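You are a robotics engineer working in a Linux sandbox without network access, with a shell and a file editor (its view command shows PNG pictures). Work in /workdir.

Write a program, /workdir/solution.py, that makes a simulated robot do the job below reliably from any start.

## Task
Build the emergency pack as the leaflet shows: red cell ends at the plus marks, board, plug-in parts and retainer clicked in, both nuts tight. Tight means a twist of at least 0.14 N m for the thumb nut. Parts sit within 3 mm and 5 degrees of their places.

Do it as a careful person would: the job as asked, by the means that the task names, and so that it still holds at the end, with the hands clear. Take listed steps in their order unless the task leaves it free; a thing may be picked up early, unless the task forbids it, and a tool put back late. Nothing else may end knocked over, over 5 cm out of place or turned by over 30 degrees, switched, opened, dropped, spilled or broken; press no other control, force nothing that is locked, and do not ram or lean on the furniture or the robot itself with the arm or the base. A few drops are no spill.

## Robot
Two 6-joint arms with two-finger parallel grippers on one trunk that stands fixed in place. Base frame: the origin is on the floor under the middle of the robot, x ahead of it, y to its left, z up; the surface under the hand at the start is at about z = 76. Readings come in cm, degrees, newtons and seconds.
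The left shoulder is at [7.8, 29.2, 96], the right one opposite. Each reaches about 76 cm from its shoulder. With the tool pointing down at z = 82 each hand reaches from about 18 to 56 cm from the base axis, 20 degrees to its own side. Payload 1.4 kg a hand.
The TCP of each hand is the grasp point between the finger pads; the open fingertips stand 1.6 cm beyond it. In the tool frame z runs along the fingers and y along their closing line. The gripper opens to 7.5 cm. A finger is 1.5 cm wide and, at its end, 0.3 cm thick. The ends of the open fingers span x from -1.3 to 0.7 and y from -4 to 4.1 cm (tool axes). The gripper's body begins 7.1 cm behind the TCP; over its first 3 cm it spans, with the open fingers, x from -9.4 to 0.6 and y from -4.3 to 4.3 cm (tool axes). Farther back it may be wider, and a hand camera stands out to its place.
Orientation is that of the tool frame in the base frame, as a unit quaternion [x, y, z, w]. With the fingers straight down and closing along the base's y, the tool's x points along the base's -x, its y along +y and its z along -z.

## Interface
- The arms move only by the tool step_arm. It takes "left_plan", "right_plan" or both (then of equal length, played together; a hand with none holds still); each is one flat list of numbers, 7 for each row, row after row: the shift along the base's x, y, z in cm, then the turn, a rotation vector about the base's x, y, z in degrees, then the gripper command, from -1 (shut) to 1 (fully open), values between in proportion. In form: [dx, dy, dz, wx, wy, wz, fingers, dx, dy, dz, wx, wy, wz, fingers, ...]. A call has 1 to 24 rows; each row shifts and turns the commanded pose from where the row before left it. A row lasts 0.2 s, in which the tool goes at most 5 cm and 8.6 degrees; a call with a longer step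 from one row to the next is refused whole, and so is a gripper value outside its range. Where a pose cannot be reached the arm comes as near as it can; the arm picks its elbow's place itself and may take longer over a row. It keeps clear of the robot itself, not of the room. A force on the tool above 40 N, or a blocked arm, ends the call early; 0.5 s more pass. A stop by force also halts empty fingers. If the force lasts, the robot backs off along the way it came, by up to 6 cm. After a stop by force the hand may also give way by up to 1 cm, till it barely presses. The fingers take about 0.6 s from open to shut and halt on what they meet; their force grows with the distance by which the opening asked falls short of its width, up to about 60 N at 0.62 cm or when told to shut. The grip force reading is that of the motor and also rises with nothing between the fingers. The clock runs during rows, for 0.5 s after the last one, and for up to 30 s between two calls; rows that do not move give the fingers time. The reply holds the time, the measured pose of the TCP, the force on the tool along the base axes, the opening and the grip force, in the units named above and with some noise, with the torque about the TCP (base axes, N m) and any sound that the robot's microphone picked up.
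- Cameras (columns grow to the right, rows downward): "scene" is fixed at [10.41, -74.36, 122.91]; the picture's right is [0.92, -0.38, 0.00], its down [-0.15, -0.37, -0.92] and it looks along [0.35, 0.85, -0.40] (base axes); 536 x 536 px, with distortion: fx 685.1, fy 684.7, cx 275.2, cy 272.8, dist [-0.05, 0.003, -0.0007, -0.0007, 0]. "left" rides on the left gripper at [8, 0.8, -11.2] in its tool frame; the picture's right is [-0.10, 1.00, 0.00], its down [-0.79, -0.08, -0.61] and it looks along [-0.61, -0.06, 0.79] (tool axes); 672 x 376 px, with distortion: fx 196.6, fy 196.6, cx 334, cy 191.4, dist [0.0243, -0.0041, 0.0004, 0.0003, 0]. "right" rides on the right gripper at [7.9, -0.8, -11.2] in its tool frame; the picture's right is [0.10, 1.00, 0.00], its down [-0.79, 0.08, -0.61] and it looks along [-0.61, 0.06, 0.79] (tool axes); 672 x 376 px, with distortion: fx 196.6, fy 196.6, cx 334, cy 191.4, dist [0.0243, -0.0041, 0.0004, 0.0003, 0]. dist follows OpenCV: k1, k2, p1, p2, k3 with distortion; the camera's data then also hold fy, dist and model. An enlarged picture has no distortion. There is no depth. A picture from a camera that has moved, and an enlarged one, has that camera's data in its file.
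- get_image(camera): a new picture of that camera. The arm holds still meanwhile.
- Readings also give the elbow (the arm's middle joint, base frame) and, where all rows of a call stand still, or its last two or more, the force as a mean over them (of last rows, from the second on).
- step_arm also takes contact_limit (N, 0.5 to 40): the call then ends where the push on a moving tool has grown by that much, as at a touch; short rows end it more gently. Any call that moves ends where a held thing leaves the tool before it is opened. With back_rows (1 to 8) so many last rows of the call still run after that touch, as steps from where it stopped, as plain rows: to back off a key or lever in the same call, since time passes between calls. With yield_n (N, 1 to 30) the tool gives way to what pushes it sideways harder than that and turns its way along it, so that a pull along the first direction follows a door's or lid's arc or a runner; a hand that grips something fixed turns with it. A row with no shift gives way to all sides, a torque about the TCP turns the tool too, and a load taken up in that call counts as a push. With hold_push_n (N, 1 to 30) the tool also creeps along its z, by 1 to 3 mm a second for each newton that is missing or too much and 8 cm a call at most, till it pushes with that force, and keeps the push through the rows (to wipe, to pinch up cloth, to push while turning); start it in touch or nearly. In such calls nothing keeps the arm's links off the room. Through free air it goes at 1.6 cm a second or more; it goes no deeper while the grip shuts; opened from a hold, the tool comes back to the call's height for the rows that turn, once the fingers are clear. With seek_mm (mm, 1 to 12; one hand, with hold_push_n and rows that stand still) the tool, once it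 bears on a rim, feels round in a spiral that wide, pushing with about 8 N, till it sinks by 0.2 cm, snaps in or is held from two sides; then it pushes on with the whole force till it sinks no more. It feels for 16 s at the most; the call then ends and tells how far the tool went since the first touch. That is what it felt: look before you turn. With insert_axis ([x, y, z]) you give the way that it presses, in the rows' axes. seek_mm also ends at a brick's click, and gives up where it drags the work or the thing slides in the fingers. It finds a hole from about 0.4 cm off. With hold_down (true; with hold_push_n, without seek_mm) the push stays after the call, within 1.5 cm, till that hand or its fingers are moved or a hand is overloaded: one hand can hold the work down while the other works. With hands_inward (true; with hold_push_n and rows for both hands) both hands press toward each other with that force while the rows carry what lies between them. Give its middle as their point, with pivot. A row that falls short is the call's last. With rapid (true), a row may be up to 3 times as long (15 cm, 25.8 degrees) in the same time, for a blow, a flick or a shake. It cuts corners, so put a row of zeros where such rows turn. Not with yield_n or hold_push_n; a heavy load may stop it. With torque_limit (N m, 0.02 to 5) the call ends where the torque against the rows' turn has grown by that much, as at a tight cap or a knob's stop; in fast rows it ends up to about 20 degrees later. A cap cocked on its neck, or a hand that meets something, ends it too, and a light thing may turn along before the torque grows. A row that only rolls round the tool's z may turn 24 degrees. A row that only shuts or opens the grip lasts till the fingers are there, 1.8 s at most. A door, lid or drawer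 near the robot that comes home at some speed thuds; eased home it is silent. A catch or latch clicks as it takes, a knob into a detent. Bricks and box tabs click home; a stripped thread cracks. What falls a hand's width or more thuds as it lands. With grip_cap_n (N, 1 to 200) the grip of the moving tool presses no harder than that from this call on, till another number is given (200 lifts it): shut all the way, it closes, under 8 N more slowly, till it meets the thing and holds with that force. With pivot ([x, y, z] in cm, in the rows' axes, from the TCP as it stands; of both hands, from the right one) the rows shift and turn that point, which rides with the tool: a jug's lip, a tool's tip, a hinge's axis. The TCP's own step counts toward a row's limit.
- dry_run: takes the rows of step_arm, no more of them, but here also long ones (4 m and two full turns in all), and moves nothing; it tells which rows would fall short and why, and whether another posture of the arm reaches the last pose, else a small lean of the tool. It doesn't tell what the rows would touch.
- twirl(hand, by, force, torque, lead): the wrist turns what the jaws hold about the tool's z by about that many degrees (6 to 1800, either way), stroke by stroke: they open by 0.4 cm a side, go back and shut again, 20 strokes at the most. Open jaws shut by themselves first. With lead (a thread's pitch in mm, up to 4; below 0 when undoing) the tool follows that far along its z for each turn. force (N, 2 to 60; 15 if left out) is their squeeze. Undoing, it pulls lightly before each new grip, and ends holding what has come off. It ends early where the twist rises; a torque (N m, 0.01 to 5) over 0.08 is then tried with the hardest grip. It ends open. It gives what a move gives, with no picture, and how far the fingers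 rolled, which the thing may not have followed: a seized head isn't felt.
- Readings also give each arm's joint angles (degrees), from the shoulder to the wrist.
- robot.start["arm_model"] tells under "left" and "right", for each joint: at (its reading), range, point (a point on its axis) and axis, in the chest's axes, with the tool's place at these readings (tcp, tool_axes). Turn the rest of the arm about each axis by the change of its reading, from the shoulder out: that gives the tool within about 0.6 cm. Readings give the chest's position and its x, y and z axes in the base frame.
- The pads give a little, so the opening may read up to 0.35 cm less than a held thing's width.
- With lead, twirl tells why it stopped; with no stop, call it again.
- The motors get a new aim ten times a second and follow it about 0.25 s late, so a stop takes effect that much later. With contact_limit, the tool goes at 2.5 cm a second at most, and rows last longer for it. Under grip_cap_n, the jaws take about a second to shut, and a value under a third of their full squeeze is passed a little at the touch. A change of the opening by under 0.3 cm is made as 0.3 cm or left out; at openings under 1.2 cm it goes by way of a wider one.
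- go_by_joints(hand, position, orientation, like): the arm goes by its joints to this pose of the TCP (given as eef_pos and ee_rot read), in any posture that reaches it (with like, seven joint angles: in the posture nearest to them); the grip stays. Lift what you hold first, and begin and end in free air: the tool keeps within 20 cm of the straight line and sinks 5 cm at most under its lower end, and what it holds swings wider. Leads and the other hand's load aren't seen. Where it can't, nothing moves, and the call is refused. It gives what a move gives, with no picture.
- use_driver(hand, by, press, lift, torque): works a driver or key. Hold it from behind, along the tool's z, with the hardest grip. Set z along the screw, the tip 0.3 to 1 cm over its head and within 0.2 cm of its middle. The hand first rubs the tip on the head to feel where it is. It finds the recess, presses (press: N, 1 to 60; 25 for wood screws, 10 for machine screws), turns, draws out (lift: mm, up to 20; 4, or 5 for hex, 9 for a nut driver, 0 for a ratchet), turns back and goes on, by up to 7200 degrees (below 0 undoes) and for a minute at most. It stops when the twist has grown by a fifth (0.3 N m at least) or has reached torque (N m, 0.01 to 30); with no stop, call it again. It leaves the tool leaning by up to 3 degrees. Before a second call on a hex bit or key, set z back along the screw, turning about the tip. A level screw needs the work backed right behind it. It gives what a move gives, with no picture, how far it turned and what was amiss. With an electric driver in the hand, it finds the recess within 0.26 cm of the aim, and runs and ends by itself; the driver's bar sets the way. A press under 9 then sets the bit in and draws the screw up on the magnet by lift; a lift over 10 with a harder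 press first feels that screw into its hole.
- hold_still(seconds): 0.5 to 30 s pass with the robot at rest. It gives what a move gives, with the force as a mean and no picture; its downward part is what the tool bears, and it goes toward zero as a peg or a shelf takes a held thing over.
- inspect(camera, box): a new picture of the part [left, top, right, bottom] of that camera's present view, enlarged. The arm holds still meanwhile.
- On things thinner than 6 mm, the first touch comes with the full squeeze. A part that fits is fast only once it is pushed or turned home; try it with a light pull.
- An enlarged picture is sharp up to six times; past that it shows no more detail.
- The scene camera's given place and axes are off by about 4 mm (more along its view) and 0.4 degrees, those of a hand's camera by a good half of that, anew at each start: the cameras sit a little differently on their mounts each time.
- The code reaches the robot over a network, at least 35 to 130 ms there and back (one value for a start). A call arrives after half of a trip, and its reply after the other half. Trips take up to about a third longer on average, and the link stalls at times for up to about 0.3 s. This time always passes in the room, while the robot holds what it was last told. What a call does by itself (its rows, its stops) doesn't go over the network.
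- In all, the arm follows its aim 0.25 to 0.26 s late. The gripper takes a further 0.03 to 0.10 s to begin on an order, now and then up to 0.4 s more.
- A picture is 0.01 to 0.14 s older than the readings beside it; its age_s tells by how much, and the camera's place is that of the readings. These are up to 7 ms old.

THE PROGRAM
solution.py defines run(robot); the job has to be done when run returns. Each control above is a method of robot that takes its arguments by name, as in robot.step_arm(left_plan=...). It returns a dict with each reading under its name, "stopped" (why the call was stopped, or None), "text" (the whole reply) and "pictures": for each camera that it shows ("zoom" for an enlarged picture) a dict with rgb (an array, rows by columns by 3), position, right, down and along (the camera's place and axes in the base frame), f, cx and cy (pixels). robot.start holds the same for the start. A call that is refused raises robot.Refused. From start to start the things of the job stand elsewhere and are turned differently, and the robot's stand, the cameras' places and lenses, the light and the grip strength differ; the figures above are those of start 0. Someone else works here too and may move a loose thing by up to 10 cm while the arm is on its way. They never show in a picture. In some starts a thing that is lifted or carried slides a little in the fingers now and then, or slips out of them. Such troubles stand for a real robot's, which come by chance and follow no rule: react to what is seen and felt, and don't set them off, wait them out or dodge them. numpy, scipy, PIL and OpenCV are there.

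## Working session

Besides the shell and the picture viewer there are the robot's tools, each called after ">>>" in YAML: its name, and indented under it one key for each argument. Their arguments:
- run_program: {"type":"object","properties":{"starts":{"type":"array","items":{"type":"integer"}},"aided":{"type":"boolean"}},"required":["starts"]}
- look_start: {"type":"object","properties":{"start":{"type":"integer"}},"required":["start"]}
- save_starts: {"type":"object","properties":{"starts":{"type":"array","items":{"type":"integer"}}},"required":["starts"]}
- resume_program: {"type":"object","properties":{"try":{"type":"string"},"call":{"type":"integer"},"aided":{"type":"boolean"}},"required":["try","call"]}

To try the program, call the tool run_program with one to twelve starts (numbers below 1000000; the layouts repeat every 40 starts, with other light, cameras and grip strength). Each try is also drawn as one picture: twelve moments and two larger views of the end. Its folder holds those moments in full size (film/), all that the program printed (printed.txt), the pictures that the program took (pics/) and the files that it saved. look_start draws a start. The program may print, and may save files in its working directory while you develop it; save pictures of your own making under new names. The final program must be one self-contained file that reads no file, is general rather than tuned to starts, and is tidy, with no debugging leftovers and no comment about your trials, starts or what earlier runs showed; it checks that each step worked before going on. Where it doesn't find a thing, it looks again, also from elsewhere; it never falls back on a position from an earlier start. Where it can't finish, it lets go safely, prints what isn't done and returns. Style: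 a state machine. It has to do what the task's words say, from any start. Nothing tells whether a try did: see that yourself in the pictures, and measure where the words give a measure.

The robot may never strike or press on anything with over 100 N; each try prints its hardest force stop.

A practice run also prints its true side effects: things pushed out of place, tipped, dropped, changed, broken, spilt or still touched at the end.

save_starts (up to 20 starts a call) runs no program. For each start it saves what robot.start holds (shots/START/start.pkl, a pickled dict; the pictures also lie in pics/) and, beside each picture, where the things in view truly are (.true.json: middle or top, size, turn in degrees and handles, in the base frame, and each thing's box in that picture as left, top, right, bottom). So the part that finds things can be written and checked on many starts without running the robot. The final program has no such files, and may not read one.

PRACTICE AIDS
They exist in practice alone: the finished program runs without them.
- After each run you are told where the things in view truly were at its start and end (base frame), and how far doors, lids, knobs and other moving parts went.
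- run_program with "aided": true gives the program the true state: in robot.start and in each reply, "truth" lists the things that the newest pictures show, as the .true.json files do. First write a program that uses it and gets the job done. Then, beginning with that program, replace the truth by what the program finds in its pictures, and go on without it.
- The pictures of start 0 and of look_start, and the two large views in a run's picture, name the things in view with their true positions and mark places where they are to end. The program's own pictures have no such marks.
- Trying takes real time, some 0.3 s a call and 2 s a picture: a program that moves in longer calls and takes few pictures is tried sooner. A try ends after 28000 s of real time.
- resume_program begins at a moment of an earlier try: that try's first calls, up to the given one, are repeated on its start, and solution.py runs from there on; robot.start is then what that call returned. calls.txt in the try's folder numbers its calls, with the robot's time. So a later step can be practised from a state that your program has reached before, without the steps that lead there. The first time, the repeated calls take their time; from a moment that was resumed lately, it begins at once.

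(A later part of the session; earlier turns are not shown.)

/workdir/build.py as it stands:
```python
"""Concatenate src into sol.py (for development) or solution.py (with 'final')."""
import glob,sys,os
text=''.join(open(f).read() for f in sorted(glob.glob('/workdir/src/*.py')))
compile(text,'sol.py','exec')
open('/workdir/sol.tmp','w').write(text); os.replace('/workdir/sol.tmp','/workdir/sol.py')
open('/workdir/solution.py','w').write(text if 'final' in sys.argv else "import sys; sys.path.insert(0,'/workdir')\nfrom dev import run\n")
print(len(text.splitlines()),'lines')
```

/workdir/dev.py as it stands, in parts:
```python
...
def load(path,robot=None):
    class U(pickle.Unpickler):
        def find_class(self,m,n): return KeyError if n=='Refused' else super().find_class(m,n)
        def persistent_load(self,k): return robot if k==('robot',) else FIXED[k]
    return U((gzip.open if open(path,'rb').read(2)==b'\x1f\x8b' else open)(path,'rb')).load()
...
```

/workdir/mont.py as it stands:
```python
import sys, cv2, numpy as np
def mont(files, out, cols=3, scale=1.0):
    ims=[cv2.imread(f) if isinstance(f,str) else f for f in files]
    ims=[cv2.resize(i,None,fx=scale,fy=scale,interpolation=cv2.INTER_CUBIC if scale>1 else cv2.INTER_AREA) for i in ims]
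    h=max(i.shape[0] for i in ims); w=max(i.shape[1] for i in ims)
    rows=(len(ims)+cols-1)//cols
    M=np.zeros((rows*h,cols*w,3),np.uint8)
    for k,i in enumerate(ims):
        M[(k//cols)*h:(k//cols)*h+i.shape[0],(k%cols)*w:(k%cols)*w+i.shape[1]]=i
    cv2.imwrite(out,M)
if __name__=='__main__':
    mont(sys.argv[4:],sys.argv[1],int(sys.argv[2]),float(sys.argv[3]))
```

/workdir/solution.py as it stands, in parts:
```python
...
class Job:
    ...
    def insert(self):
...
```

>>> run_program:
  starts: [20,21,23,30,31,32,33,34,35,36,37,38]

```text
start 20: the program ran to its end; ended at 1915 s after 1600 calls; force stops 0; side effects: none; picture: runs/037_start20/film.png
truly, at the start (base frame, cm): pack case middle [49.4, -6.8, 78.5], turned 121.0 degrees; battery cell middle [38.8, -28.8, 77.5], turned -87.0 degrees; battery cell middle [50.1, -33.9, 76.7], turned -6.0 degrees; battery cell middle [33.8, -46.3, 76.7], turned 1.0 degrees; pack cover middle [31.9, -8.1, 77.3], turned 89.0 degrees; control board middle [57.5, -33.0, 77.0], turned 98.0 degrees; fuse carrier middle [42.0, 12.7, 77.1], turned -89.0 degrees; current selector middle [50.8, 36.8, 76.6], turned 97.0 degrees; test button middle [44.8, 8.7, 76.5], turned -143.0 degrees; lamp terminal middle [27.2, 24.7, 76.5], turned 117.0 degrees; mains terminal middle [32.2, 26.5, 76.5], turned -152.0 degrees; cell retainer middle [51.1, 24.0, 77.5], turned -100.0 degrees; thumb nut middle [29.4, -30.4, 76.6], turned -54.0 degrees; thumb nut middle [40.8, -46.9, 76.6], turned 127.0 degrees; cell rest middle [39.0, -32.8, 76.8], turned -87.0 degrees; kitting block middle [45.0, 21.0, 76.6], turned -90.0 degrees
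truly, at the end (base frame, cm): pack case middle [40.6, -8.7, 78.5], turned 89.0 degrees; battery cell middle [40.5, -13.4, 77.2], turned 89.0 degrees; battery cell middle [40.4, -19.0, 77.2], turned 89.0 degrees; pack cover middle [40.6, -8.6, 78.7], turned 89.0 degrees; control board middle [40.7, -4.3, 77.7], turned 89.0 degrees; fuse carrier middle [40.6, -10.1, 77.9], turned 89.0 degrees; current selector middle [40.6, -7.9, 77.9], turned 89.0 degrees; test button middle [40.8, -2.3, 78.6], turned 88.0 degrees; lamp terminal middle [40.8, -0.3, 77.9], turned 89.0 degrees; mains terminal middle [40.8, 1.7, 77.9], turned -91.0 degrees; cell retainer middle [40.5, -16.2, 77.8], turned 89.0 degrees; thumb nut middle [40.9, 4.0, 80.6], turned 141.0 degrees; thumb nut middle [40.4, -21.4, 80.6], turned -70.0 degrees; cell rest middle [39.0, -32.7, 76.8], turned -87.0 degrees; kitting block middle [45.0, 21.0, 76.6], turned -90.0 degrees
The pack is built.

start 21: the program ran to its end; ended at 2206 s after 1833 calls; force stops 0; side effects: none; picture: runs/037_start21/film.png
truly, at the start (base frame, cm): pack case middle [61.3, 2.2, 78.5], turned 80.0 degrees; battery cell middle [49.5, -9.9, 76.7], turned -106.0 degrees; battery cell middle [57.5, -25.4, 76.7], turned -2.0 degrees; battery cell middle [47.2, -32.1, 76.7], turned 117.0 degrees; pack cover middle [46.6, 5.7, 77.3], turned -74.0 degrees; control board middle [63.8, -28.1, 77.0], turned 96.0 degrees; fuse carrier middle [41.5, 28.9, 76.5], turned -31.0 degrees; current selector middle [51.3, 54.3, 76.6], turned -17.0 degrees; test button middle [37.4, 24.3, 76.5], turned -90.0 degrees; lamp terminal middle [56.2, 19.6, 76.5], turned -104.0 degrees; mains terminal middle [69.8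, 25.2, 76.5], turned 43.0 degrees; cell retainer middle [56.9, 31.8, 78.0], turned 75.0 degrees; thumb nut middle [41.3, -13.3, 76.6], turned -126.0 degrees; thumb nut middle [36.9, -30.3, 76.6], turned 137.0 degrees; cell rest middle [51.0, -20.0, 76.8], turned -90.0 degrees; kitting block middle [55.0, 36.0, 76.6], turned -90.0 degrees
truly, at the end (base frame, cm): pack case middle [42.9, 8.6, 78.5], turned 66.0 degrees; battery cell middle [38.7, -0.7, 77.2], turned -114.0 degrees; battery cell middle [39.9, 1.7, 77.2], turned 66.0 degrees; battery cell middle [41.0, 4.4, 77.2], turned 66.0 degrees; pack cover middle [43.0, 8.7, 78.7], turned 66.0 degrees; control board middle [44.7, 12.6, 77.7], turned 66.0 degrees; fuse carrier middle [42.4, 7.3, 77.9], turned 66.0 degrees; current selector middle [43.3, 9.3, 77.9], turned -114.0 degrees; test button middle [45.6, 14.5, 78.6], turned -25.0 degrees; cell retainer middle [39.8, 1.8, 77.8], turned 66.0 degrees; thumb nut middle [48.2, 20.2, 80.6], turned 93.0 degrees; thumb nut middle [37.7, -2.9, 80.6], turned 83.0 degrees; kitting block middle [55.0, 36.0, 76.6], turned -90.0 degrees; cell rest middle [51.0, -20.0, 76.8], turned -90.0 degrees
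The pack is built.

start 23: the program ran to its end; ended at 2288 s after 1915 calls; force stops 0; side effects: none; picture: runs/037_start23/film.png
truly, at the start (base frame, cm): pack case middle [46.5, -4.6, 78.5], turned -84.0 degrees; battery cell middle [35.5, -22.3, 76.7], turned 104.0 degrees; battery cell middle [46.0, -30.0, 77.5], turned -90.0 degrees; battery cell middle [51.6, -37.2, 76.7], turned -38.0 degrees; pack cover middle [32.9, -0.3, 77.3], turned 104.0 degrees; control board middle [61.9, -21.9, 77.0], turned -95.0 degrees; fuse carrier middle [43.0, 19.0, 77.1], turned 173.0 degrees; current selector middle [35.9, 29.1, 76.6], turned 167.0 degrees; test button middle [54.6, 9.8, 76.5], turned 155.0 degrees; lamp terminal middle [75.8, 22.9, 76.5], turned -83.0 degrees; mains terminal middle [61.8, -9.6, 76.5], turned 25.0 degrees; cell retainer middle [48.3, 16.5, 77.5], turned -54.0 degrees; thumb nut middle [34.3, -17.7, 76.6], turned 145.0 degrees; thumb nut middle [36.8, -29.0, 76.6], turned -31.0 degrees; cell rest middle [46.0, -30.0, 76.8], turned -90.0 degrees; kitting block middle [49.3, 25.0, 76.6], turned -85.0 degrees
truly, at the end (base frame, cm): pack case middle [45.0, -6.5, 78.5], turned -60.0 degrees; battery cell middle [42.6, -2.4, 77.2], turned -60.0 degrees; battery cell middle [39.7, 2.5, 77.2], turned -60.0 degrees; battery cell middle [41.1, 0.0, 77.2], turned -60.0 degrees; pack cover middle [45.0, -6.6, 78.7], turned -60.0 degrees; current selector middle [45.4, -7.1, 77.9], turned 121.0 degrees; test button middle [48.2, -12.0, 78.6], turned -59.0 degrees; mains terminal middle [50.2, -15.4, 77.9], turned -60.0 degrees; cell retainer middle [41.2, 0.0, 77.8], turned -60.0 degrees; thumb nut middle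 [38.6, 4.5, 80.6], turned 38.0 degrees; thumb nut middle [51.4, -17.4, 80.6], turned -55.0 degrees; cell rest middle [46.0, -30.0, 76.8], turned -90.0 degrees; kitting block middle [49.3, 25.0, 76.6], turned -85.0 degrees
The pack is built.

start 30: the program ran to its end; ended at 2188 s after 1819 calls; force stops 0; side effects: none; picture: runs/037_start30/film.png
truly, at the start (base frame, cm): pack case middle [52.7, 19.5, 78.5], turned 91.0 degrees; battery cell middle [35.8, -3.7, 77.5], turned -79.0 degrees; battery cell middle [33.6, -25.4, 76.7], turned 45.0 degrees; battery cell middle [25.1, -19.8, 76.7], turned -24.0 degrees; pack cover middle [25.2, 20.2, 77.3], turned 91.0 degrees; control board middle [49.3, -13.6, 77.0], turned 74.0 degrees; fuse carrier middle [46.8, 48.0, 77.1], turned -14.0 degrees; current selector middle [33.7, 23.4, 76.6], turned 151.0 degrees; test button middle [42.9, 22.4, 76.5], turned 11.0 degrees; lamp terminal middle [57.4, 50.0, 76.5], turned 37.0 degrees; mains terminal middle [40.6, 14.4, 76.5], turned 92.0 degrees; cell retainer middle [32.3, 39.8, 77.5], turned -167.0 degrees; thumb nut middle [25.9, -10.7, 76.6], turned -31.0 degrees; thumb nut middle [27.0, -25.4, 76.6], turned 54.0 degrees; kitting block middle [40.0, 41.0, 76.6], turned -90.0 degrees; cell rest middle [36.6, -7.6, 76.8], turned -79.0 degrees
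truly, at the end (base frame, cm): pack case middle [27.7, 9.4, 78.5], turned 88.0 degrees; battery cell middle [27.4, 1.9, 77.2], turned 88.0 degrees; battery cell middle [27.2, -0.9, 77.2], turned 88.0 degrees; battery cell middle [27.5, 4.7, 77.2], turned 88.0 degrees; pack cover middle [27.7, 9.5, 78.7], turned 88.0 degrees; control board middle [27.8, 13.8, 77.7], turned 87.0 degrees; fuse carrier middle [27.6, 8.0, 77.9], turned -93.0 degrees; current selector middle [27.7, 10.2, 77.9], turned -93.0 degrees; test button middle [27.9, 15.8, 78.6], turned -94.0 degrees; mains terminal middle [28.1, 19.8, 77.9], turned 88.0 degrees; cell retainer middle [27.4, 1.9, 77.8], turned 88.0 degrees; thumb nut middle [28.2, 22.1, 80.6], turned -123.0 degrees; thumb nut middle [27.2, -3.3, 80.6], turned 177.0 degrees; kitting block middle [40.0, 41.0, 76.6], turned -90.0 degrees; cell rest middle [36.6, -7.7, 76.8], turned -79.0 degrees
The pack is built.

start 31: the program ran to its end; ended at 1968 s after 1611 calls; force stops 0; side effects: none; picture: runs/037_start31/film.png
truly, at the start (base frame, cm): pack case middle [59.4, 11.5, 78.5], turned 80.0 degrees; battery cell middle [45.0, -9.4, 76.7], turned -142.0 degrees; battery cell middle [45.8, -19.5, 77.5], turned -95.0 degrees; battery cell middle [44.5, -30.8, 76.7], turned -160.0 degrees; pack cover middle [36.0, 9.4, 77.3], turned -88.0 degrees; control board middle [59.6, -18.5, 77.0], turned 81.0 degrees; fuse carrier middle [48.2, 24.6, 76.5], turned 61.0 degrees; current selector middle [38.9, 40.8, 76.6], turned 150.0 degrees; test button middle [51.2, 5.5, 76.5], turned -99.0 degrees; lamp terminal middle [49.2, 43.0, 77.1], turned 95.0 degrees; mains terminal middle [62.4, 32.8, 76.5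], turned 87.0 degrees; cell retainer middle [40.2, 30.1, 76.9], turned -91.0 degrees; thumb nut middle [36.6, -8.1, 76.6], turned 90.0 degrees; thumb nut middle [34.7, -23.0, 76.6], turned -45.0 degrees; cell rest middle [45.8, -19.4, 76.8], turned -95.0 degrees; kitting block middle [52.0, 39.5, 76.6], turned -89.0 degrees
truly, at the end (base frame, cm): pack case middle [33.5, 12.8, 78.5], turned 87.0 degrees; battery cell middle [33.1, 2.5, 77.2], turned -92.0 degrees; battery cell middle [33.4, 8.1, 77.2], turned 87.0 degrees; battery cell middle [33.2, 5.3, 77.2], turned 87.0 degrees; pack cover middle [33.6, 12.9, 78.7], turned 87.0 degrees; control board middle [33.7, 17.2, 77.7], turned 87.0 degrees; fuse carrier middle [33.5, 11.4, 77.9], turned -93.0 degrees; current selector middle [33.6, 13.6, 77.9], turned -92.0 degrees; test button middle [33.8, 19.2, 78.6], turned -4.0 degrees; lamp terminal middle [33.9, 21.2, 77.9], turned 88.0 degrees; cell retainer middle [33.2, 5.3, 77.8], turned -93.0 degrees; thumb nut middle [34.1, 25.5, 80.6], turned -147.0 degrees; thumb nut middle [33.0, 0.1, 80.6], turned -70.0 degrees; kitting block middle [52.3, 39.5, 76.6], turned -89.0 degrees; cell rest middle [45.8, -19.4, 76.8], turned -95.0 degrees
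The pack is built.

start 32: the program ran to its end; ended at 2078 s after 1817 calls; force stops 0; side effects: none; picture: runs/037_start32/film.png
truly, at the start (base frame, cm): pack case middle [38.2, -0.9, 78.5], turned 101.0 degrees; battery cell middle [29.8, -25.7, 77.3], turned -89.0 degrees; battery cell middle [41.1, -39.5, 76.7], turned -173.0 degrees; battery cell middle [30.6, -37.5, 76.7], turned 128.0 degrees; pack cover middle [21.9, -0.5, 77.3], turned -97.0 degrees; control board middle [41.6, -25.3, 77.0], turned -73.0 degrees; fuse carrier middle [48.4, 21.8, 76.5], turned -154.0 degrees; current selector middle [22.8, 30.7, 76.6], turned 91.0 degrees; test button middle [33.2, 41.5, 76.5], turned -47.0 degrees; lamp terminal middle [46.2, 16.2, 76.5], turned 5.0 degrees; mains terminal middle [27.5, 18.2, 77.0], turned -175.0 degrees; cell retainer middle [28.0, 24.9, 77.5], turned -106.0 degrees; thumb nut middle [32.0, -18.1, 76.6], turned 107.0 degrees; thumb nut middle [19.3, -20.9, 76.6], turned -128.0 degrees; cell rest middle [32.2, -27.7, 76.8], turned -92.0 degrees; kitting block middle [34.2, 26.5, 76.6], turned -85.0 degrees
truly, at the end (base frame, cm): pack case middle [39.2, -1.4, 78.5], turned 98.0 degrees; battery cell middle [39.9, -6.0, 77.2], turned 98.0 degrees; battery cell middle [40.6, -11.6, 77.2], turned 98.0 degrees; battery cell middle [40.2, -8.7, 77.2], turned -82.0 degrees; pack cover middle [39.2, -1.3, 78.7], turned 98.0 degrees; control board middle [38.6, 3.0, 77.7], turned 98.0 degrees; current selector middle [39.1, -0.6, 77.9], turned 98.0 degrees; test button middle [38.3, 5.0, 78.6], turned 98.0 degrees; mains terminal middle [37.8, 8.9, 77.9], turned -82.0 degrees; cell retainer middle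 [40.2, -8.8, 77.8], turned 98.0 degrees; thumb nut middle [37.5, 11.2, 80.6], turned -42.0 degrees; thumb nut middle [40.9, -14.0, 80.6], turned 96.0 degrees; cell rest middle [32.2, -27.4, 76.8], turned -92.0 degrees; kitting block middle [34.2, 26.5, 76.6], turned -85.0 degrees
The pack is built.

start 33: the program ran to its end; ended at 2177 s after 1793 calls; force stops 0; side effects: none; picture: runs/037_start33/film.png
truly, at the start (base frame, cm): pack case middle [54.0, 2.4, 78.5], turned -83.0 degrees; battery cell middle [44.3, -17.9, 76.7], turned -68.0 degrees; battery cell middle [34.5, -26.8, 76.7], turned -55.0 degrees; battery cell middle [45.9, -34.5, 77.1], turned 166.0 degrees; pack cover middle [37.0, 2.2, 77.3], turned -55.0 degrees; control board middle [59.6, -27.6, 77.0], turned -85.0 degrees; fuse carrier middle [43.4, 35.1, 77.1], turned 161.0 degrees; current selector middle [61.6, -5.3, 76.6], turned -9.0 degrees; test button middle [51.7, 22.8, 76.8], turned -103.0 degrees; lamp terminal middle [61.3, 26.6, 76.5], turned 93.0 degrees; mains terminal middle [33.4, 19.0, 76.5], turned 135.0 degrees; cell retainer middle [44.7, 27.9, 77.5], turned 37.0 degrees; thumb nut middle [45.8, -15.1, 76.6], turned -5.0 degrees; thumb nut middle [37.5, -16.9, 76.6], turned -28.0 degrees; kitting block middle [49.3, 34.4, 76.6], turned -94.0 degrees; cell rest middle [48.3, -26.9, 76.8], turned -105.0 degrees
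truly, at the end (base frame, cm): pack case middle [43.1, 4.6, 78.5], turned -102.0 degrees; battery cell middle [44.0, 9.2, 77.2], turned -102.0 degrees; battery cell middle [44.6, 11.9, 77.2], turned -102.0 degrees; battery cell middle [45.2, 14.7, 77.2], turned -101.0 degrees; pack cover middle [43.2, 4.6, 78.7], turned -101.0 degrees; control board middle [42.3, 0.3, 77.7], turned -102.0 degrees; fuse carrier middle [43.4, 6.0, 77.9], turned 78.0 degrees; test button middle [41.8, -1.7, 78.6], turned -102.0 degrees; lamp terminal middle [41.4, -3.6, 77.9], turned 78.0 degrees; mains terminal middle [41.0, -5.6, 77.9], turned 78.0 degrees; cell retainer middle [44.7, 11.9, 77.8], turned -102.0 degrees; thumb nut middle [45.7, 17.0, 80.6], turned 167.0 degrees; thumb nut middle [40.6, -7.8, 80.6], turned -156.0 degrees; kitting block middle [49.3, 34.4, 76.6], turned -94.0 degrees; cell rest middle [48.3, -26.9, 76.8], turned -105.0 degrees
The pack is built.

start 34: the program ran to its end; ended at 2155 s after 1858 calls; force stops 0; side effects: none; picture: runs/037_start34/film.png
truly, at the start (base frame, cm): pack case middle [43.5, -4.9, 78.5], turned 95.0 degrees; battery cell middle [40.7, -23.8, 77.5], turned -94.0 degrees; battery cell middle [41.2, -40.3, 76.7], turned -161.0 degrees; battery cell middle [40.2, -31.7, 77.5], turned -94.0 degrees; pack cover middle [26.5, -16.1, 77.3], turned -89.0 degrees; control board middle [54.2, -31.2, 77.0], turned 53.0 degrees; fuse carrier middle [27.4, 16.8, 76.5], turned 120.0 degrees; current selector middle [59.5, 31.7, 76.6], turned 10.0 degrees; test button middle [56.4, 12.0, 76.6], turned -46.0 degrees; lamp terminal middle [59.0, 17.4, 76.5], turned -50.0 degrees; mains terminal middle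 [57.6, 8.2, 76.5], turned -59.0 degrees; cell retainer middle [40.4, 16.9, 77.5], turned 112.0 degrees; thumb nut middle [33.6, -19.3, 76.6], turned -137.0 degrees; thumb nut middle [26.2, -34.6, 76.6], turned -139.0 degrees; cell rest middle [40.5, -27.8, 76.8], turned -94.0 degrees; kitting block middle [46.3, 22.7, 76.6], turned -96.0 degrees
truly, at the end (base frame, cm): pack case middle [44.4, -5.7, 78.5], turned 93.0 degrees; battery cell middle [44.6, -10.4, 77.2], turned 94.0 degrees; pack cover middle [44.4, -5.6, 78.7], turned 93.0 degrees; control board middle [44.2, -1.3, 77.7], turned 93.0 degrees; fuse carrier middle [44.5, -7.1, 77.9], turned 94.0 degrees; current selector middle [44.4, -4.9, 77.9], turned 93.0 degrees; test button middle [44.1, 0.7, 78.6], turned -176.0 degrees; mains terminal middle [43.8, 4.7, 77.9], turned 93.0 degrees; cell retainer middle [44.8, -13.2, 77.8], turned 93.0 degrees; thumb nut middle [43.7, 7.0, 80.6], turned 53.0 degrees; thumb nut middle [45.0, -18.4, 80.6], turned -119.0 degrees; cell rest middle [40.5, -27.8, 76.8], turned -94.0 degrees; kitting block middle [46.3, 22.7, 76.6], turned -96.0 degrees
The pack is built.

start 35: the program ran to its end; ended at 1975 s after 1743 calls; force stops 0; side effects: none; picture: runs/037_start35/film.png
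truly, at the start (base frame, cm): pack case middle [43.6, 4.7, 78.5], turned 71.0 degrees; battery cell middle [33.9, -23.2, 77.5], turned -86.0 degrees; battery cell middle [39.3, -37.3, 76.7], turned 138.0 degrees; battery cell middle [28.4, -28.1, 76.7], turned 168.0 degrees; pack cover middle [24.0, 2.0, 77.3], turned -83.0 degrees; control board middle [47.5, -18.6, 77.0], turned 105.0 degrees; fuse carrier middle [52.9, 35.2, 76.5], turned -17.0 degrees; current selector middle [54.2, 12.4, 76.6], turned 40.0 degrees; test button middle [28.3, 27.3, 76.5], turned 79.0 degrees; lamp terminal middle [28.4, 40.0, 76.5], turned -12.0 degrees; mains terminal middle [32.7, 17.7, 76.5], turned -92.0 degrees; cell retainer middle [34.5, 26.7, 77.5], turned 96.0 degrees; thumb nut middle [24.9, -16.1, 76.6], turned -89.0 degrees; thumb nut middle [23.3, -29.1, 76.6], turned 87.0 degrees; kitting block middle [40.0, 31.0, 76.6], turned -90.0 degrees; cell rest middle [34.2, -27.2, 76.8], turned -86.0 degrees
truly, at the end (base frame, cm): pack case middle [43.8, 3.9, 78.5], turned 68.0 degrees; battery cell middle [42.0, -0.5, 77.2], turned 68.0 degrees; battery cell middle [40.0, -5.6, 77.2], turned 69.0 degrees; battery cell middle [41.0, -3.1, 77.2], turned -111.0 degrees; pack cover middle [43.8, 3.9, 78.7], turned 68.0 degrees; control board middle [45.4, 8.0, 77.7], turned 69.0 degrees; current selector middle [44.1, 4.7, 77.9], turned -112.0 degrees; test button middle [46.1, 9.9, 78.6], turned 67.0 degrees; lamp terminal middle [46.8, 11.7, 77.9], turned 69.0 degrees; mains terminal middle [47.6, 13.6, 77.9], turned 68.0 degrees; cell retainer middle [41.0, -3.1, 77.8], turned -112.0 degrees; thumb nut middle [48.4, 15.7, 80.6], turned 76.0 degrees; thumb nut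 middle [39.1, -7.9, 80.6], turned 76.0 degrees; cell rest middle [34.2, -27.1, 76.8], turned -86.0 degrees; kitting block middle [40.0, 31.0, 76.6], turned -90.0 degrees
The pack is built.

start 36: the program ran to its end; ended at 1952 s after 1669 calls; force stops 0; side effects: none; picture: runs/037_start36/film.png
truly, at the start (base frame, cm): pack case middle [45.8, 6.7, 78.5], turned 90.0 degrees; battery cell middle [31.5, -11.6, 76.7], turned -117.0 degrees; battery cell middle [41.0, -20.0, 77.5], turned -90.0 degrees; battery cell middle [31.7, -22.3, 76.7], turned 33.0 degrees; pack cover middle [31.2, 6.9, 77.3], turned -90.0 degrees; control board middle [51.4, -20.1, 77.0], turned 64.0 degrees; fuse carrier middle [38.0, 18.6, 76.5], turned -27.0 degrees; current selector middle [41.5, 29.8, 77.2], turned 65.0 degrees; test button middle [30.3, 24.2, 76.5], turned 76.0 degrees; lamp terminal middle [52.9, 35.7, 77.1], turned -7.0 degrees; mains terminal middle [57.3, 39.6, 76.5], turned -155.0 degrees; cell retainer middle [39.6, 38.2, 77.5], turned -64.0 degrees; thumb nut middle [38.8, -1.1, 76.6], turned -160.0 degrees; thumb nut middle [35.0, -16.9, 76.6], turned 180.0 degrees; cell rest middle [41.0, -20.0, 76.8], turned -90.0 degrees; kitting block middle [45.9, 35.3, 76.6], turned -89.0 degrees
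truly, at the end (base frame, cm): pack case middle [46.3, 5.9, 78.5], turned 87.0 degrees; battery cell middle [45.9, -1.6, 77.2], turned 87.0 degrees; battery cell middle [46.1, 1.2, 77.2], turned 87.0 degrees; battery cell middle [45.7, -4.4, 77.2], turned 87.0 degrees; pack cover middle [46.3, 5.9, 78.7], turned 87.0 degrees; control board middle [46.6, 10.3, 77.7], turned 87.0 degrees; fuse carrier middle [46.2, 4.5, 77.9], turned -93.0 degrees; current selector middle [46.3, 6.7, 77.9], turned 87.0 degrees; test button middle [46.7, 12.3, 78.6], turned 86.0 degrees; lamp terminal middle [46.8, 14.3, 77.9], turned 87.0 degrees; mains terminal middle [46.9, 16.3, 77.9], turned -92.0 degrees; cell retainer middle [45.9, -1.6, 77.8], turned -93.0 degrees; thumb nut middle [47.0, 18.6, 80.6], turned 154.0 degrees; thumb nut middle [45.7, -6.8, 80.6], turned -69.0 degrees; kitting block middle [46.0, 35.3, 76.6], turned -88.0 degrees; cell rest middle [41.0, -20.1, 76.8], turned -90.0 degrees
The pack is built.

start 37: the program ran to its end; ended at 2133 s after 1810 calls; force stops 0; side effects: none; picture: runs/037_start37/film.png
truly, at the start (base frame, cm): pack case middle [49.4, 8.4, 78.5], turned -94.0 degrees; battery cell middle [39.9, -6.0, 76.7], turned -179.0 degrees; battery cell middle [46.0, -20.0, 77.5], turned -90.0 degrees; battery cell middle [52.8, -29.9, 76.7], turned -103.0 degrees; pack cover middle [33.5, 18.5, 77.3], turned 74.0 degrees; control board middle [61.6, -17.2, 77.0], turned -125.0 degrees; fuse carrier middle [64.5, 46.0, 76.5], turned 141.0 degrees; current selector middle [57.2, 12.4, 76.6], turned 37.0 degrees; test button middle [59.1, 20.3, 76.5], turned -39.0 degrees; lamp terminal middle [58.6, 7.7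, 76.5], turned -77.0 degrees; mains terminal middle [42.8, 25.8, 76.5], turned 3.0 degrees; cell retainer middle [52.9, 37.4, 77.5], turned -15.0 degrees; thumb nut middle [35.9, -9.1, 76.6], turned -157.0 degrees; thumb nut middle [35.3, -20.0, 76.6], turned 12.0 degrees; cell rest middle [46.0, -20.0, 76.8], turned -90.0 degrees; kitting block middle [49.4, 38.8, 76.6], turned -91.0 degrees
truly, at the end (base frame, cm): pack case middle [44.7, 13.5, 78.5], turned -125.0 degrees; battery cell middle [50.6, 21.9, 77.2], turned -125.0 degrees; battery cell middle [49.0, 19.7, 77.2], turned -125.0 degrees; battery cell middle [47.4, 17.3, 77.2], turned -125.0 degrees; pack cover middle [44.8, 13.4, 78.7], turned -125.0 degrees; control board middle [42.2, 9.9, 77.7], turned -125.0 degrees; current selector middle [44.3, 12.8, 77.9], turned 55.0 degrees; test button middle [41.1, 8.2, 78.6], turned 56.0 degrees; lamp terminal middle [40.0, 6.6, 77.9], turned 55.0 degrees; mains terminal middle [38.8, 4.9, 77.9], turned 55.0 degrees; cell retainer middle [49.0, 19.7, 77.8], turned 55.0 degrees; thumb nut middle [52.0, 24.0, 80.6], turned 31.0 degrees; thumb nut middle [37.5, 3.1, 80.6], turned 4.0 degrees; kitting block middle [49.4, 38.8, 76.6], turned -91.0 degrees; cell rest middle [46.0, -20.0, 76.8], turned -90.0 degrees
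The pack is built.

start 38: the program ran to its end; ended at 1941 s after 1634 calls; force stops 0; side effects: none; picture: runs/037_start38/film.png
truly, at the start (base frame, cm): pack case middle [38.4, 13.4, 78.5], turned -96.0 degrees; battery cell middle [39.8, -3.8, 76.7], turned -92.0 degrees; battery cell middle [42.5, -9.1, 76.7], turned -65.0 degrees; battery cell middle [29.0, -20.2, 76.7], turned 170.0 degrees; pack cover middle [24.4, 11.5, 77.3], turned -92.0 degrees; control board middle [52.4, -16.0, 77.0], turned -79.0 degrees; fuse carrier middle [32.1, 48.5, 77.1], turned 160.0 degrees; current selector middle [36.7, 58.3, 76.6], turned -51.0 degrees; test button middle [24.2, 27.7, 76.5], turned -179.0 degrees; lamp terminal middle [54.0, 43.4, 76.5], turned 120.0 degrees; mains terminal middle [46.5, 14.8, 76.5], turned 93.0 degrees; cell retainer middle [29.7, 40.5, 77.4], turned 157.0 degrees; thumb nut middle [28.6, -8.0, 76.6], turned -7.0 degrees; thumb nut middle [28.3, -14.0, 76.6], turned -160.0 degrees; cell rest middle [36.0, -15.0, 76.8], turned -90.0 degrees; kitting block middle [37.6, 41.4, 76.6], turned -102.0 degrees
truly, at the end (base frame, cm): pack case middle [38.8, 14.4, 78.5], turned -98.0 degrees; battery cell middle [40.3, 24.6, 77.2], turned -98.0 degrees; battery cell middle [39.9, 21.7, 77.2], turned -98.0 degrees; battery cell middle [39.5, 18.9, 77.2], turned -98.0 degrees; pack cover middle [38.9, 14.2, 78.7], turned -98.0 degrees; control board middle [38.1, 10.0, 77.7], turned -98.0 degrees; fuse carrier middle [39.0, 15.7, 77.9], turned -97.0 degrees; current selector middle [38.6, 13.6, 77.9], turned 80.0 degrees; test button middle [37.8, 8.0, 78.6], turned -98.0 degrees; cell retainer middle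 [39.9, 21.8, 77.8], turned -98.0 degrees; thumb nut middle [36.9, 1.8, 80.6], turned 125.0 degrees; thumb nut middle [40.6, 26.9, 80.6], turned 8.0 degrees; kitting block middle [37.6, 41.4, 76.6], turned -102.0 degrees; cell rest middle [36.0, -15.0, 76.8], turned -90.0 degrees
The pack is built.
```

```bash
cd /workdir && cmp solution.py final_v1.py && cmp solution.py runs/037_start20/solution.py && ls runs/037_start20 && ls runs/037_start20/pics | wc -l && ls runs/037_start20/pics | tail -4 && cat > tmp/pol.py <<'E'
import glob,sys,cv2,numpy as np
sys.path.insert(0,'/workdir')
from mont import mont
out=[]
for run in sorted(glob.glob(f'runs/{sys.argv[1]}_start*')):
    files=sorted(glob.glob(run+'/pics/*.png')+glob.glob(run+'/pics/*.jpg'))
    best=None
    for f in files[::-1]:
        im=cv2.imread(f); h,s,v=cv2.split(cv2.cvtColor(im,cv2.COLOR_BGR2HSV))
        red=(((h<4)|(h>174))&(s>150)&(v>70)).astype(np.uint8)
        n,_,st,_=cv2.connectedComponentsWithStats(red)
        if (st[1:,4]>700).sum()>=2: best=f; break
    im=cv2.imread(best); cv2.putText(im,run[-7:]+' '+best.split('/')[-1],(5,22),0,0.7,(0,255,255),2); out.append(im)
mont(out,'tmp/m.png',4,0.6)
E
python3 tmp/pol.py 037
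```

```text
calls.txt
film
film.png
pics
printed.txt
solution.py
424
980_zoom.json
980_zoom.png
992_zoom.json
992_zoom.png
```

View /workdir/tmp/m.png

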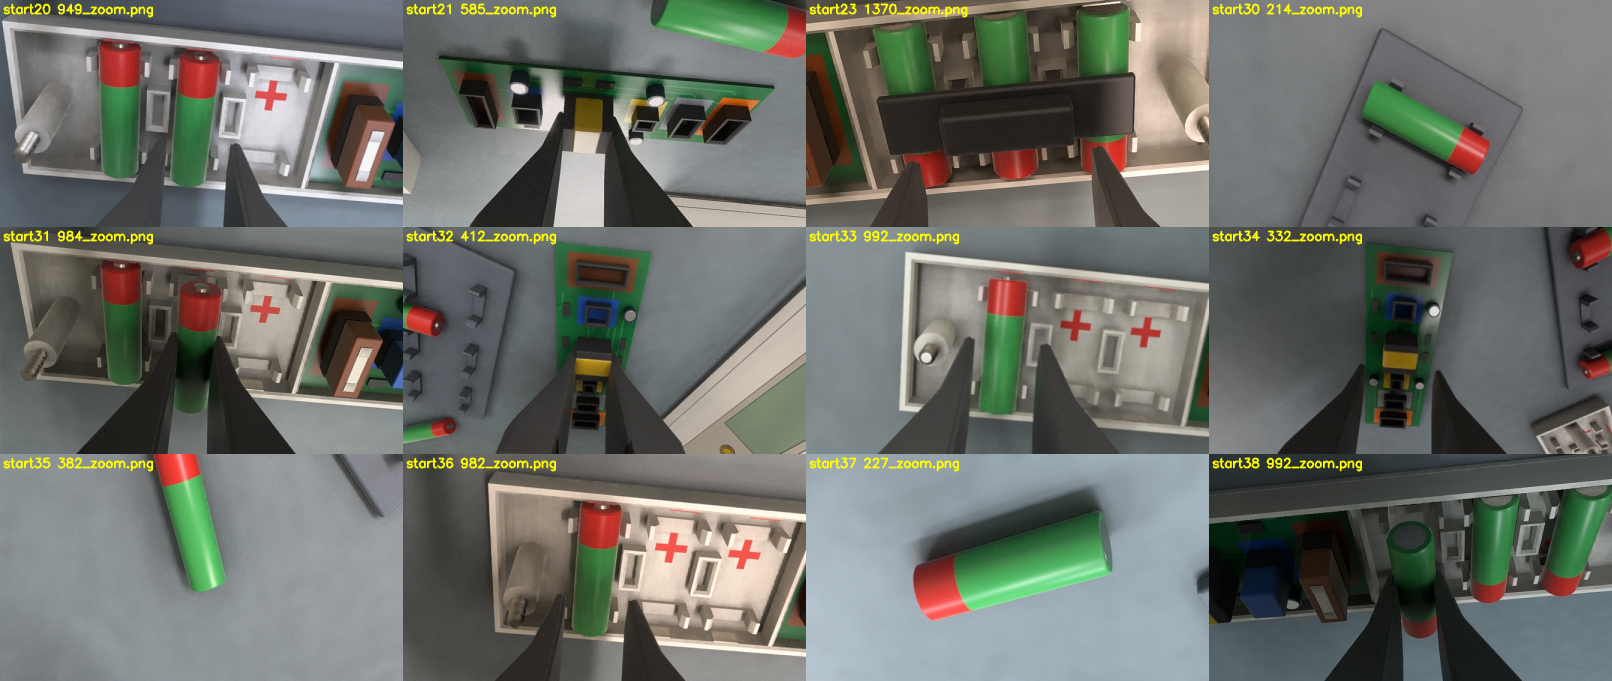

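```bash
cd /workdir && sed -i "s|files=sorted(glob.glob(run+'/pics/\*.png')+glob.glob(run+'/pics/\*.jpg'))|files=sorted(glob.glob(run+'/pics/*.png'),key=lambda f:int(f.split('/')[-1].split('_')[0]))|" tmp/pol.py && python3 tmp/pol.py 037
```

```text
(no output)
```

View /workdir/tmp/m.png

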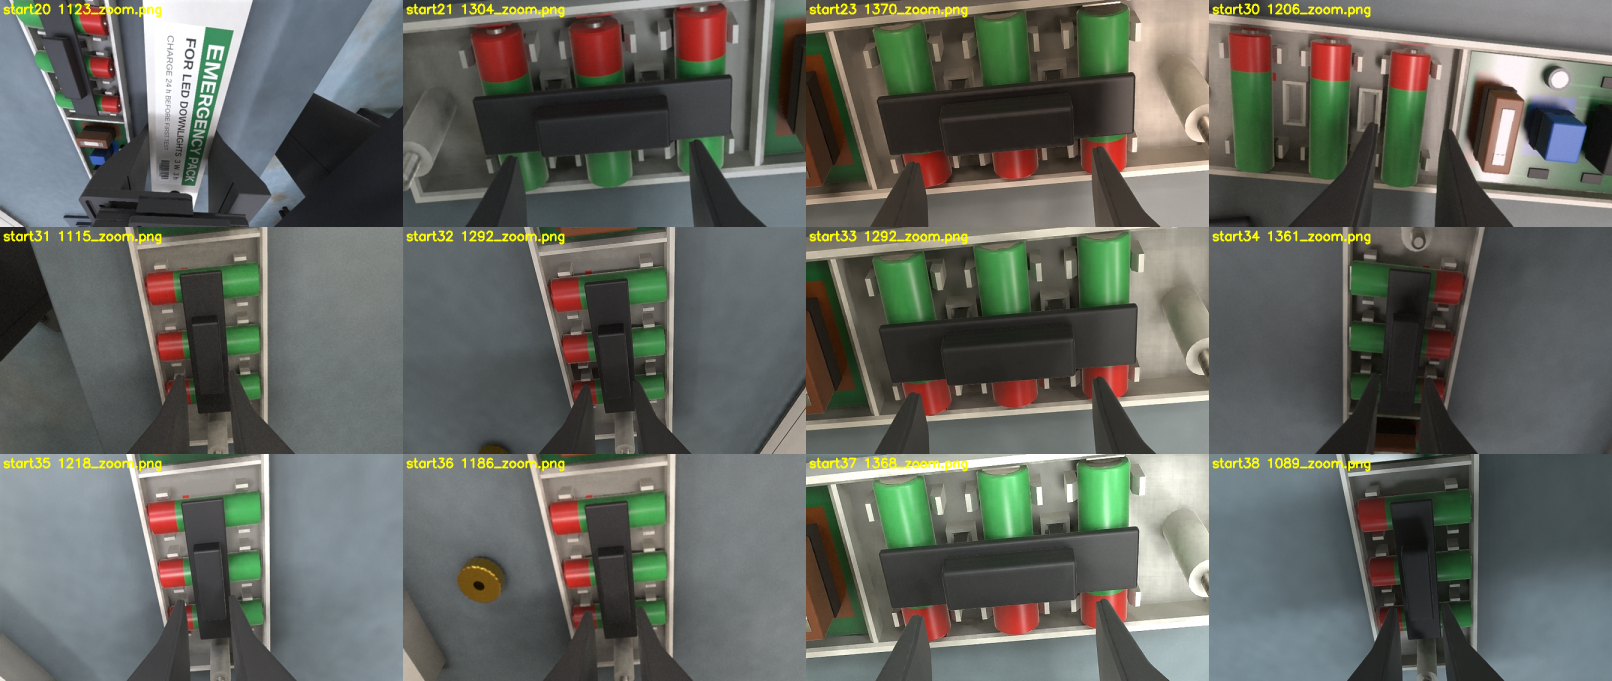

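```bash
cd /workdir && grep -n -A3 "^PLUGS" src/c_models.py && L=""; for s in 22 24 28; do for p in mains lamp button fuse; do L="$L $(ls runs/036_start$s/dbg/*seat_$p.pkl | tail -1)"; done; done; cat > tmp/sym.py <<E
from dev import *
from mont import mont
ims=[]
for f in "$L".split():
    v,items=load(f); im=np.ascontiguousarray(v.rgb[...,::-1]); cv2.putText(im,f[14:16]+' '+f.split('_')[-1][:-4],(5,22),0,0.7,(0,255,255),2); ims.append(im)
mont(ims,'tmp/m.png',4,0.6)
E
./py tmp/sym.py
```

```text
13:PLUGS = {"selector": (-3.6, 0.4, 0.5), "fuse": (-5.8, 0.3, 1.15), "mains": (6.0, 0.35, 0.95),
14-         "lamp": (4.0, 0.35, 0.7), "button": (2.0, 0.3, 0.3)}
15-
16-
```

View /workdir/tmp/m.png

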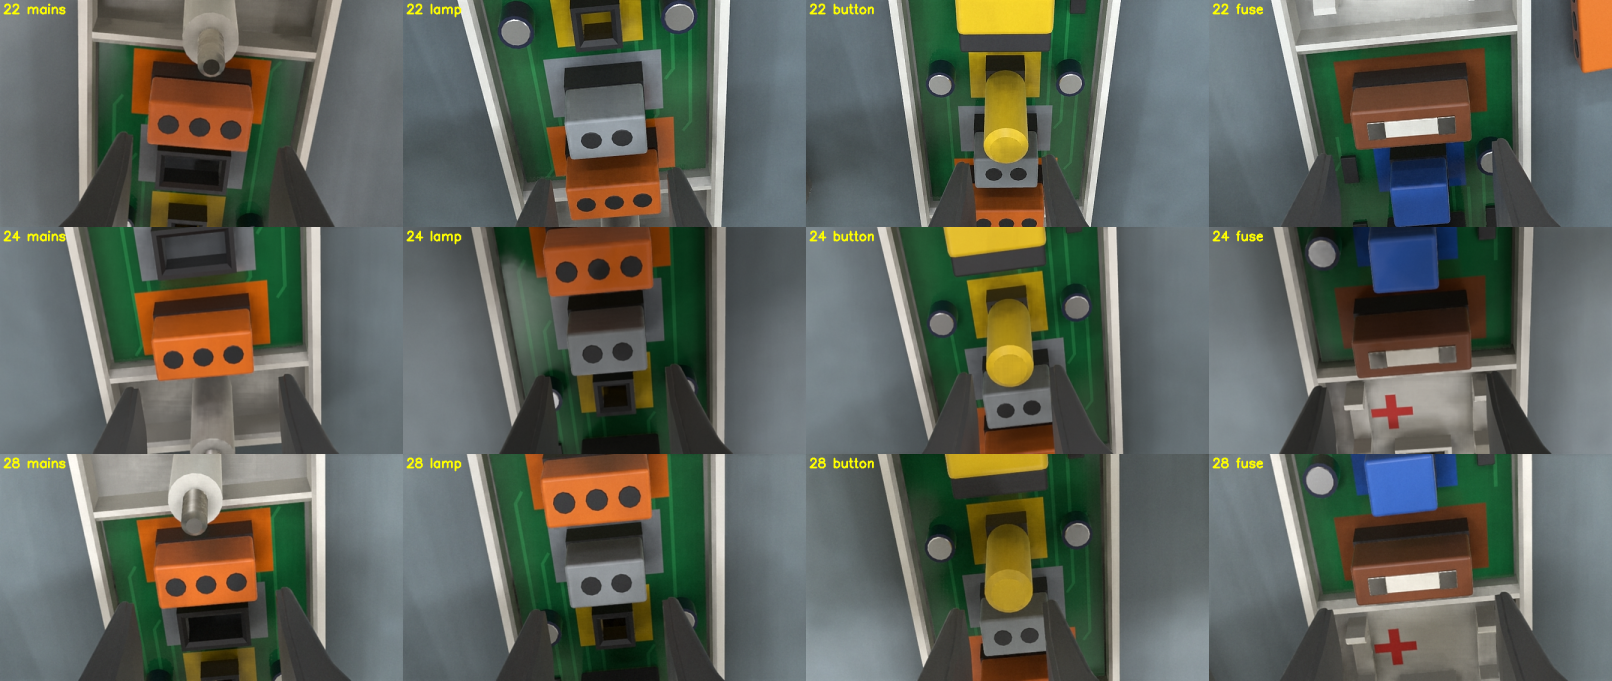

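```bash
cd /workdir && python3 build.py && cmp sol.py final_v1.py
```

```text
3139 lines
```

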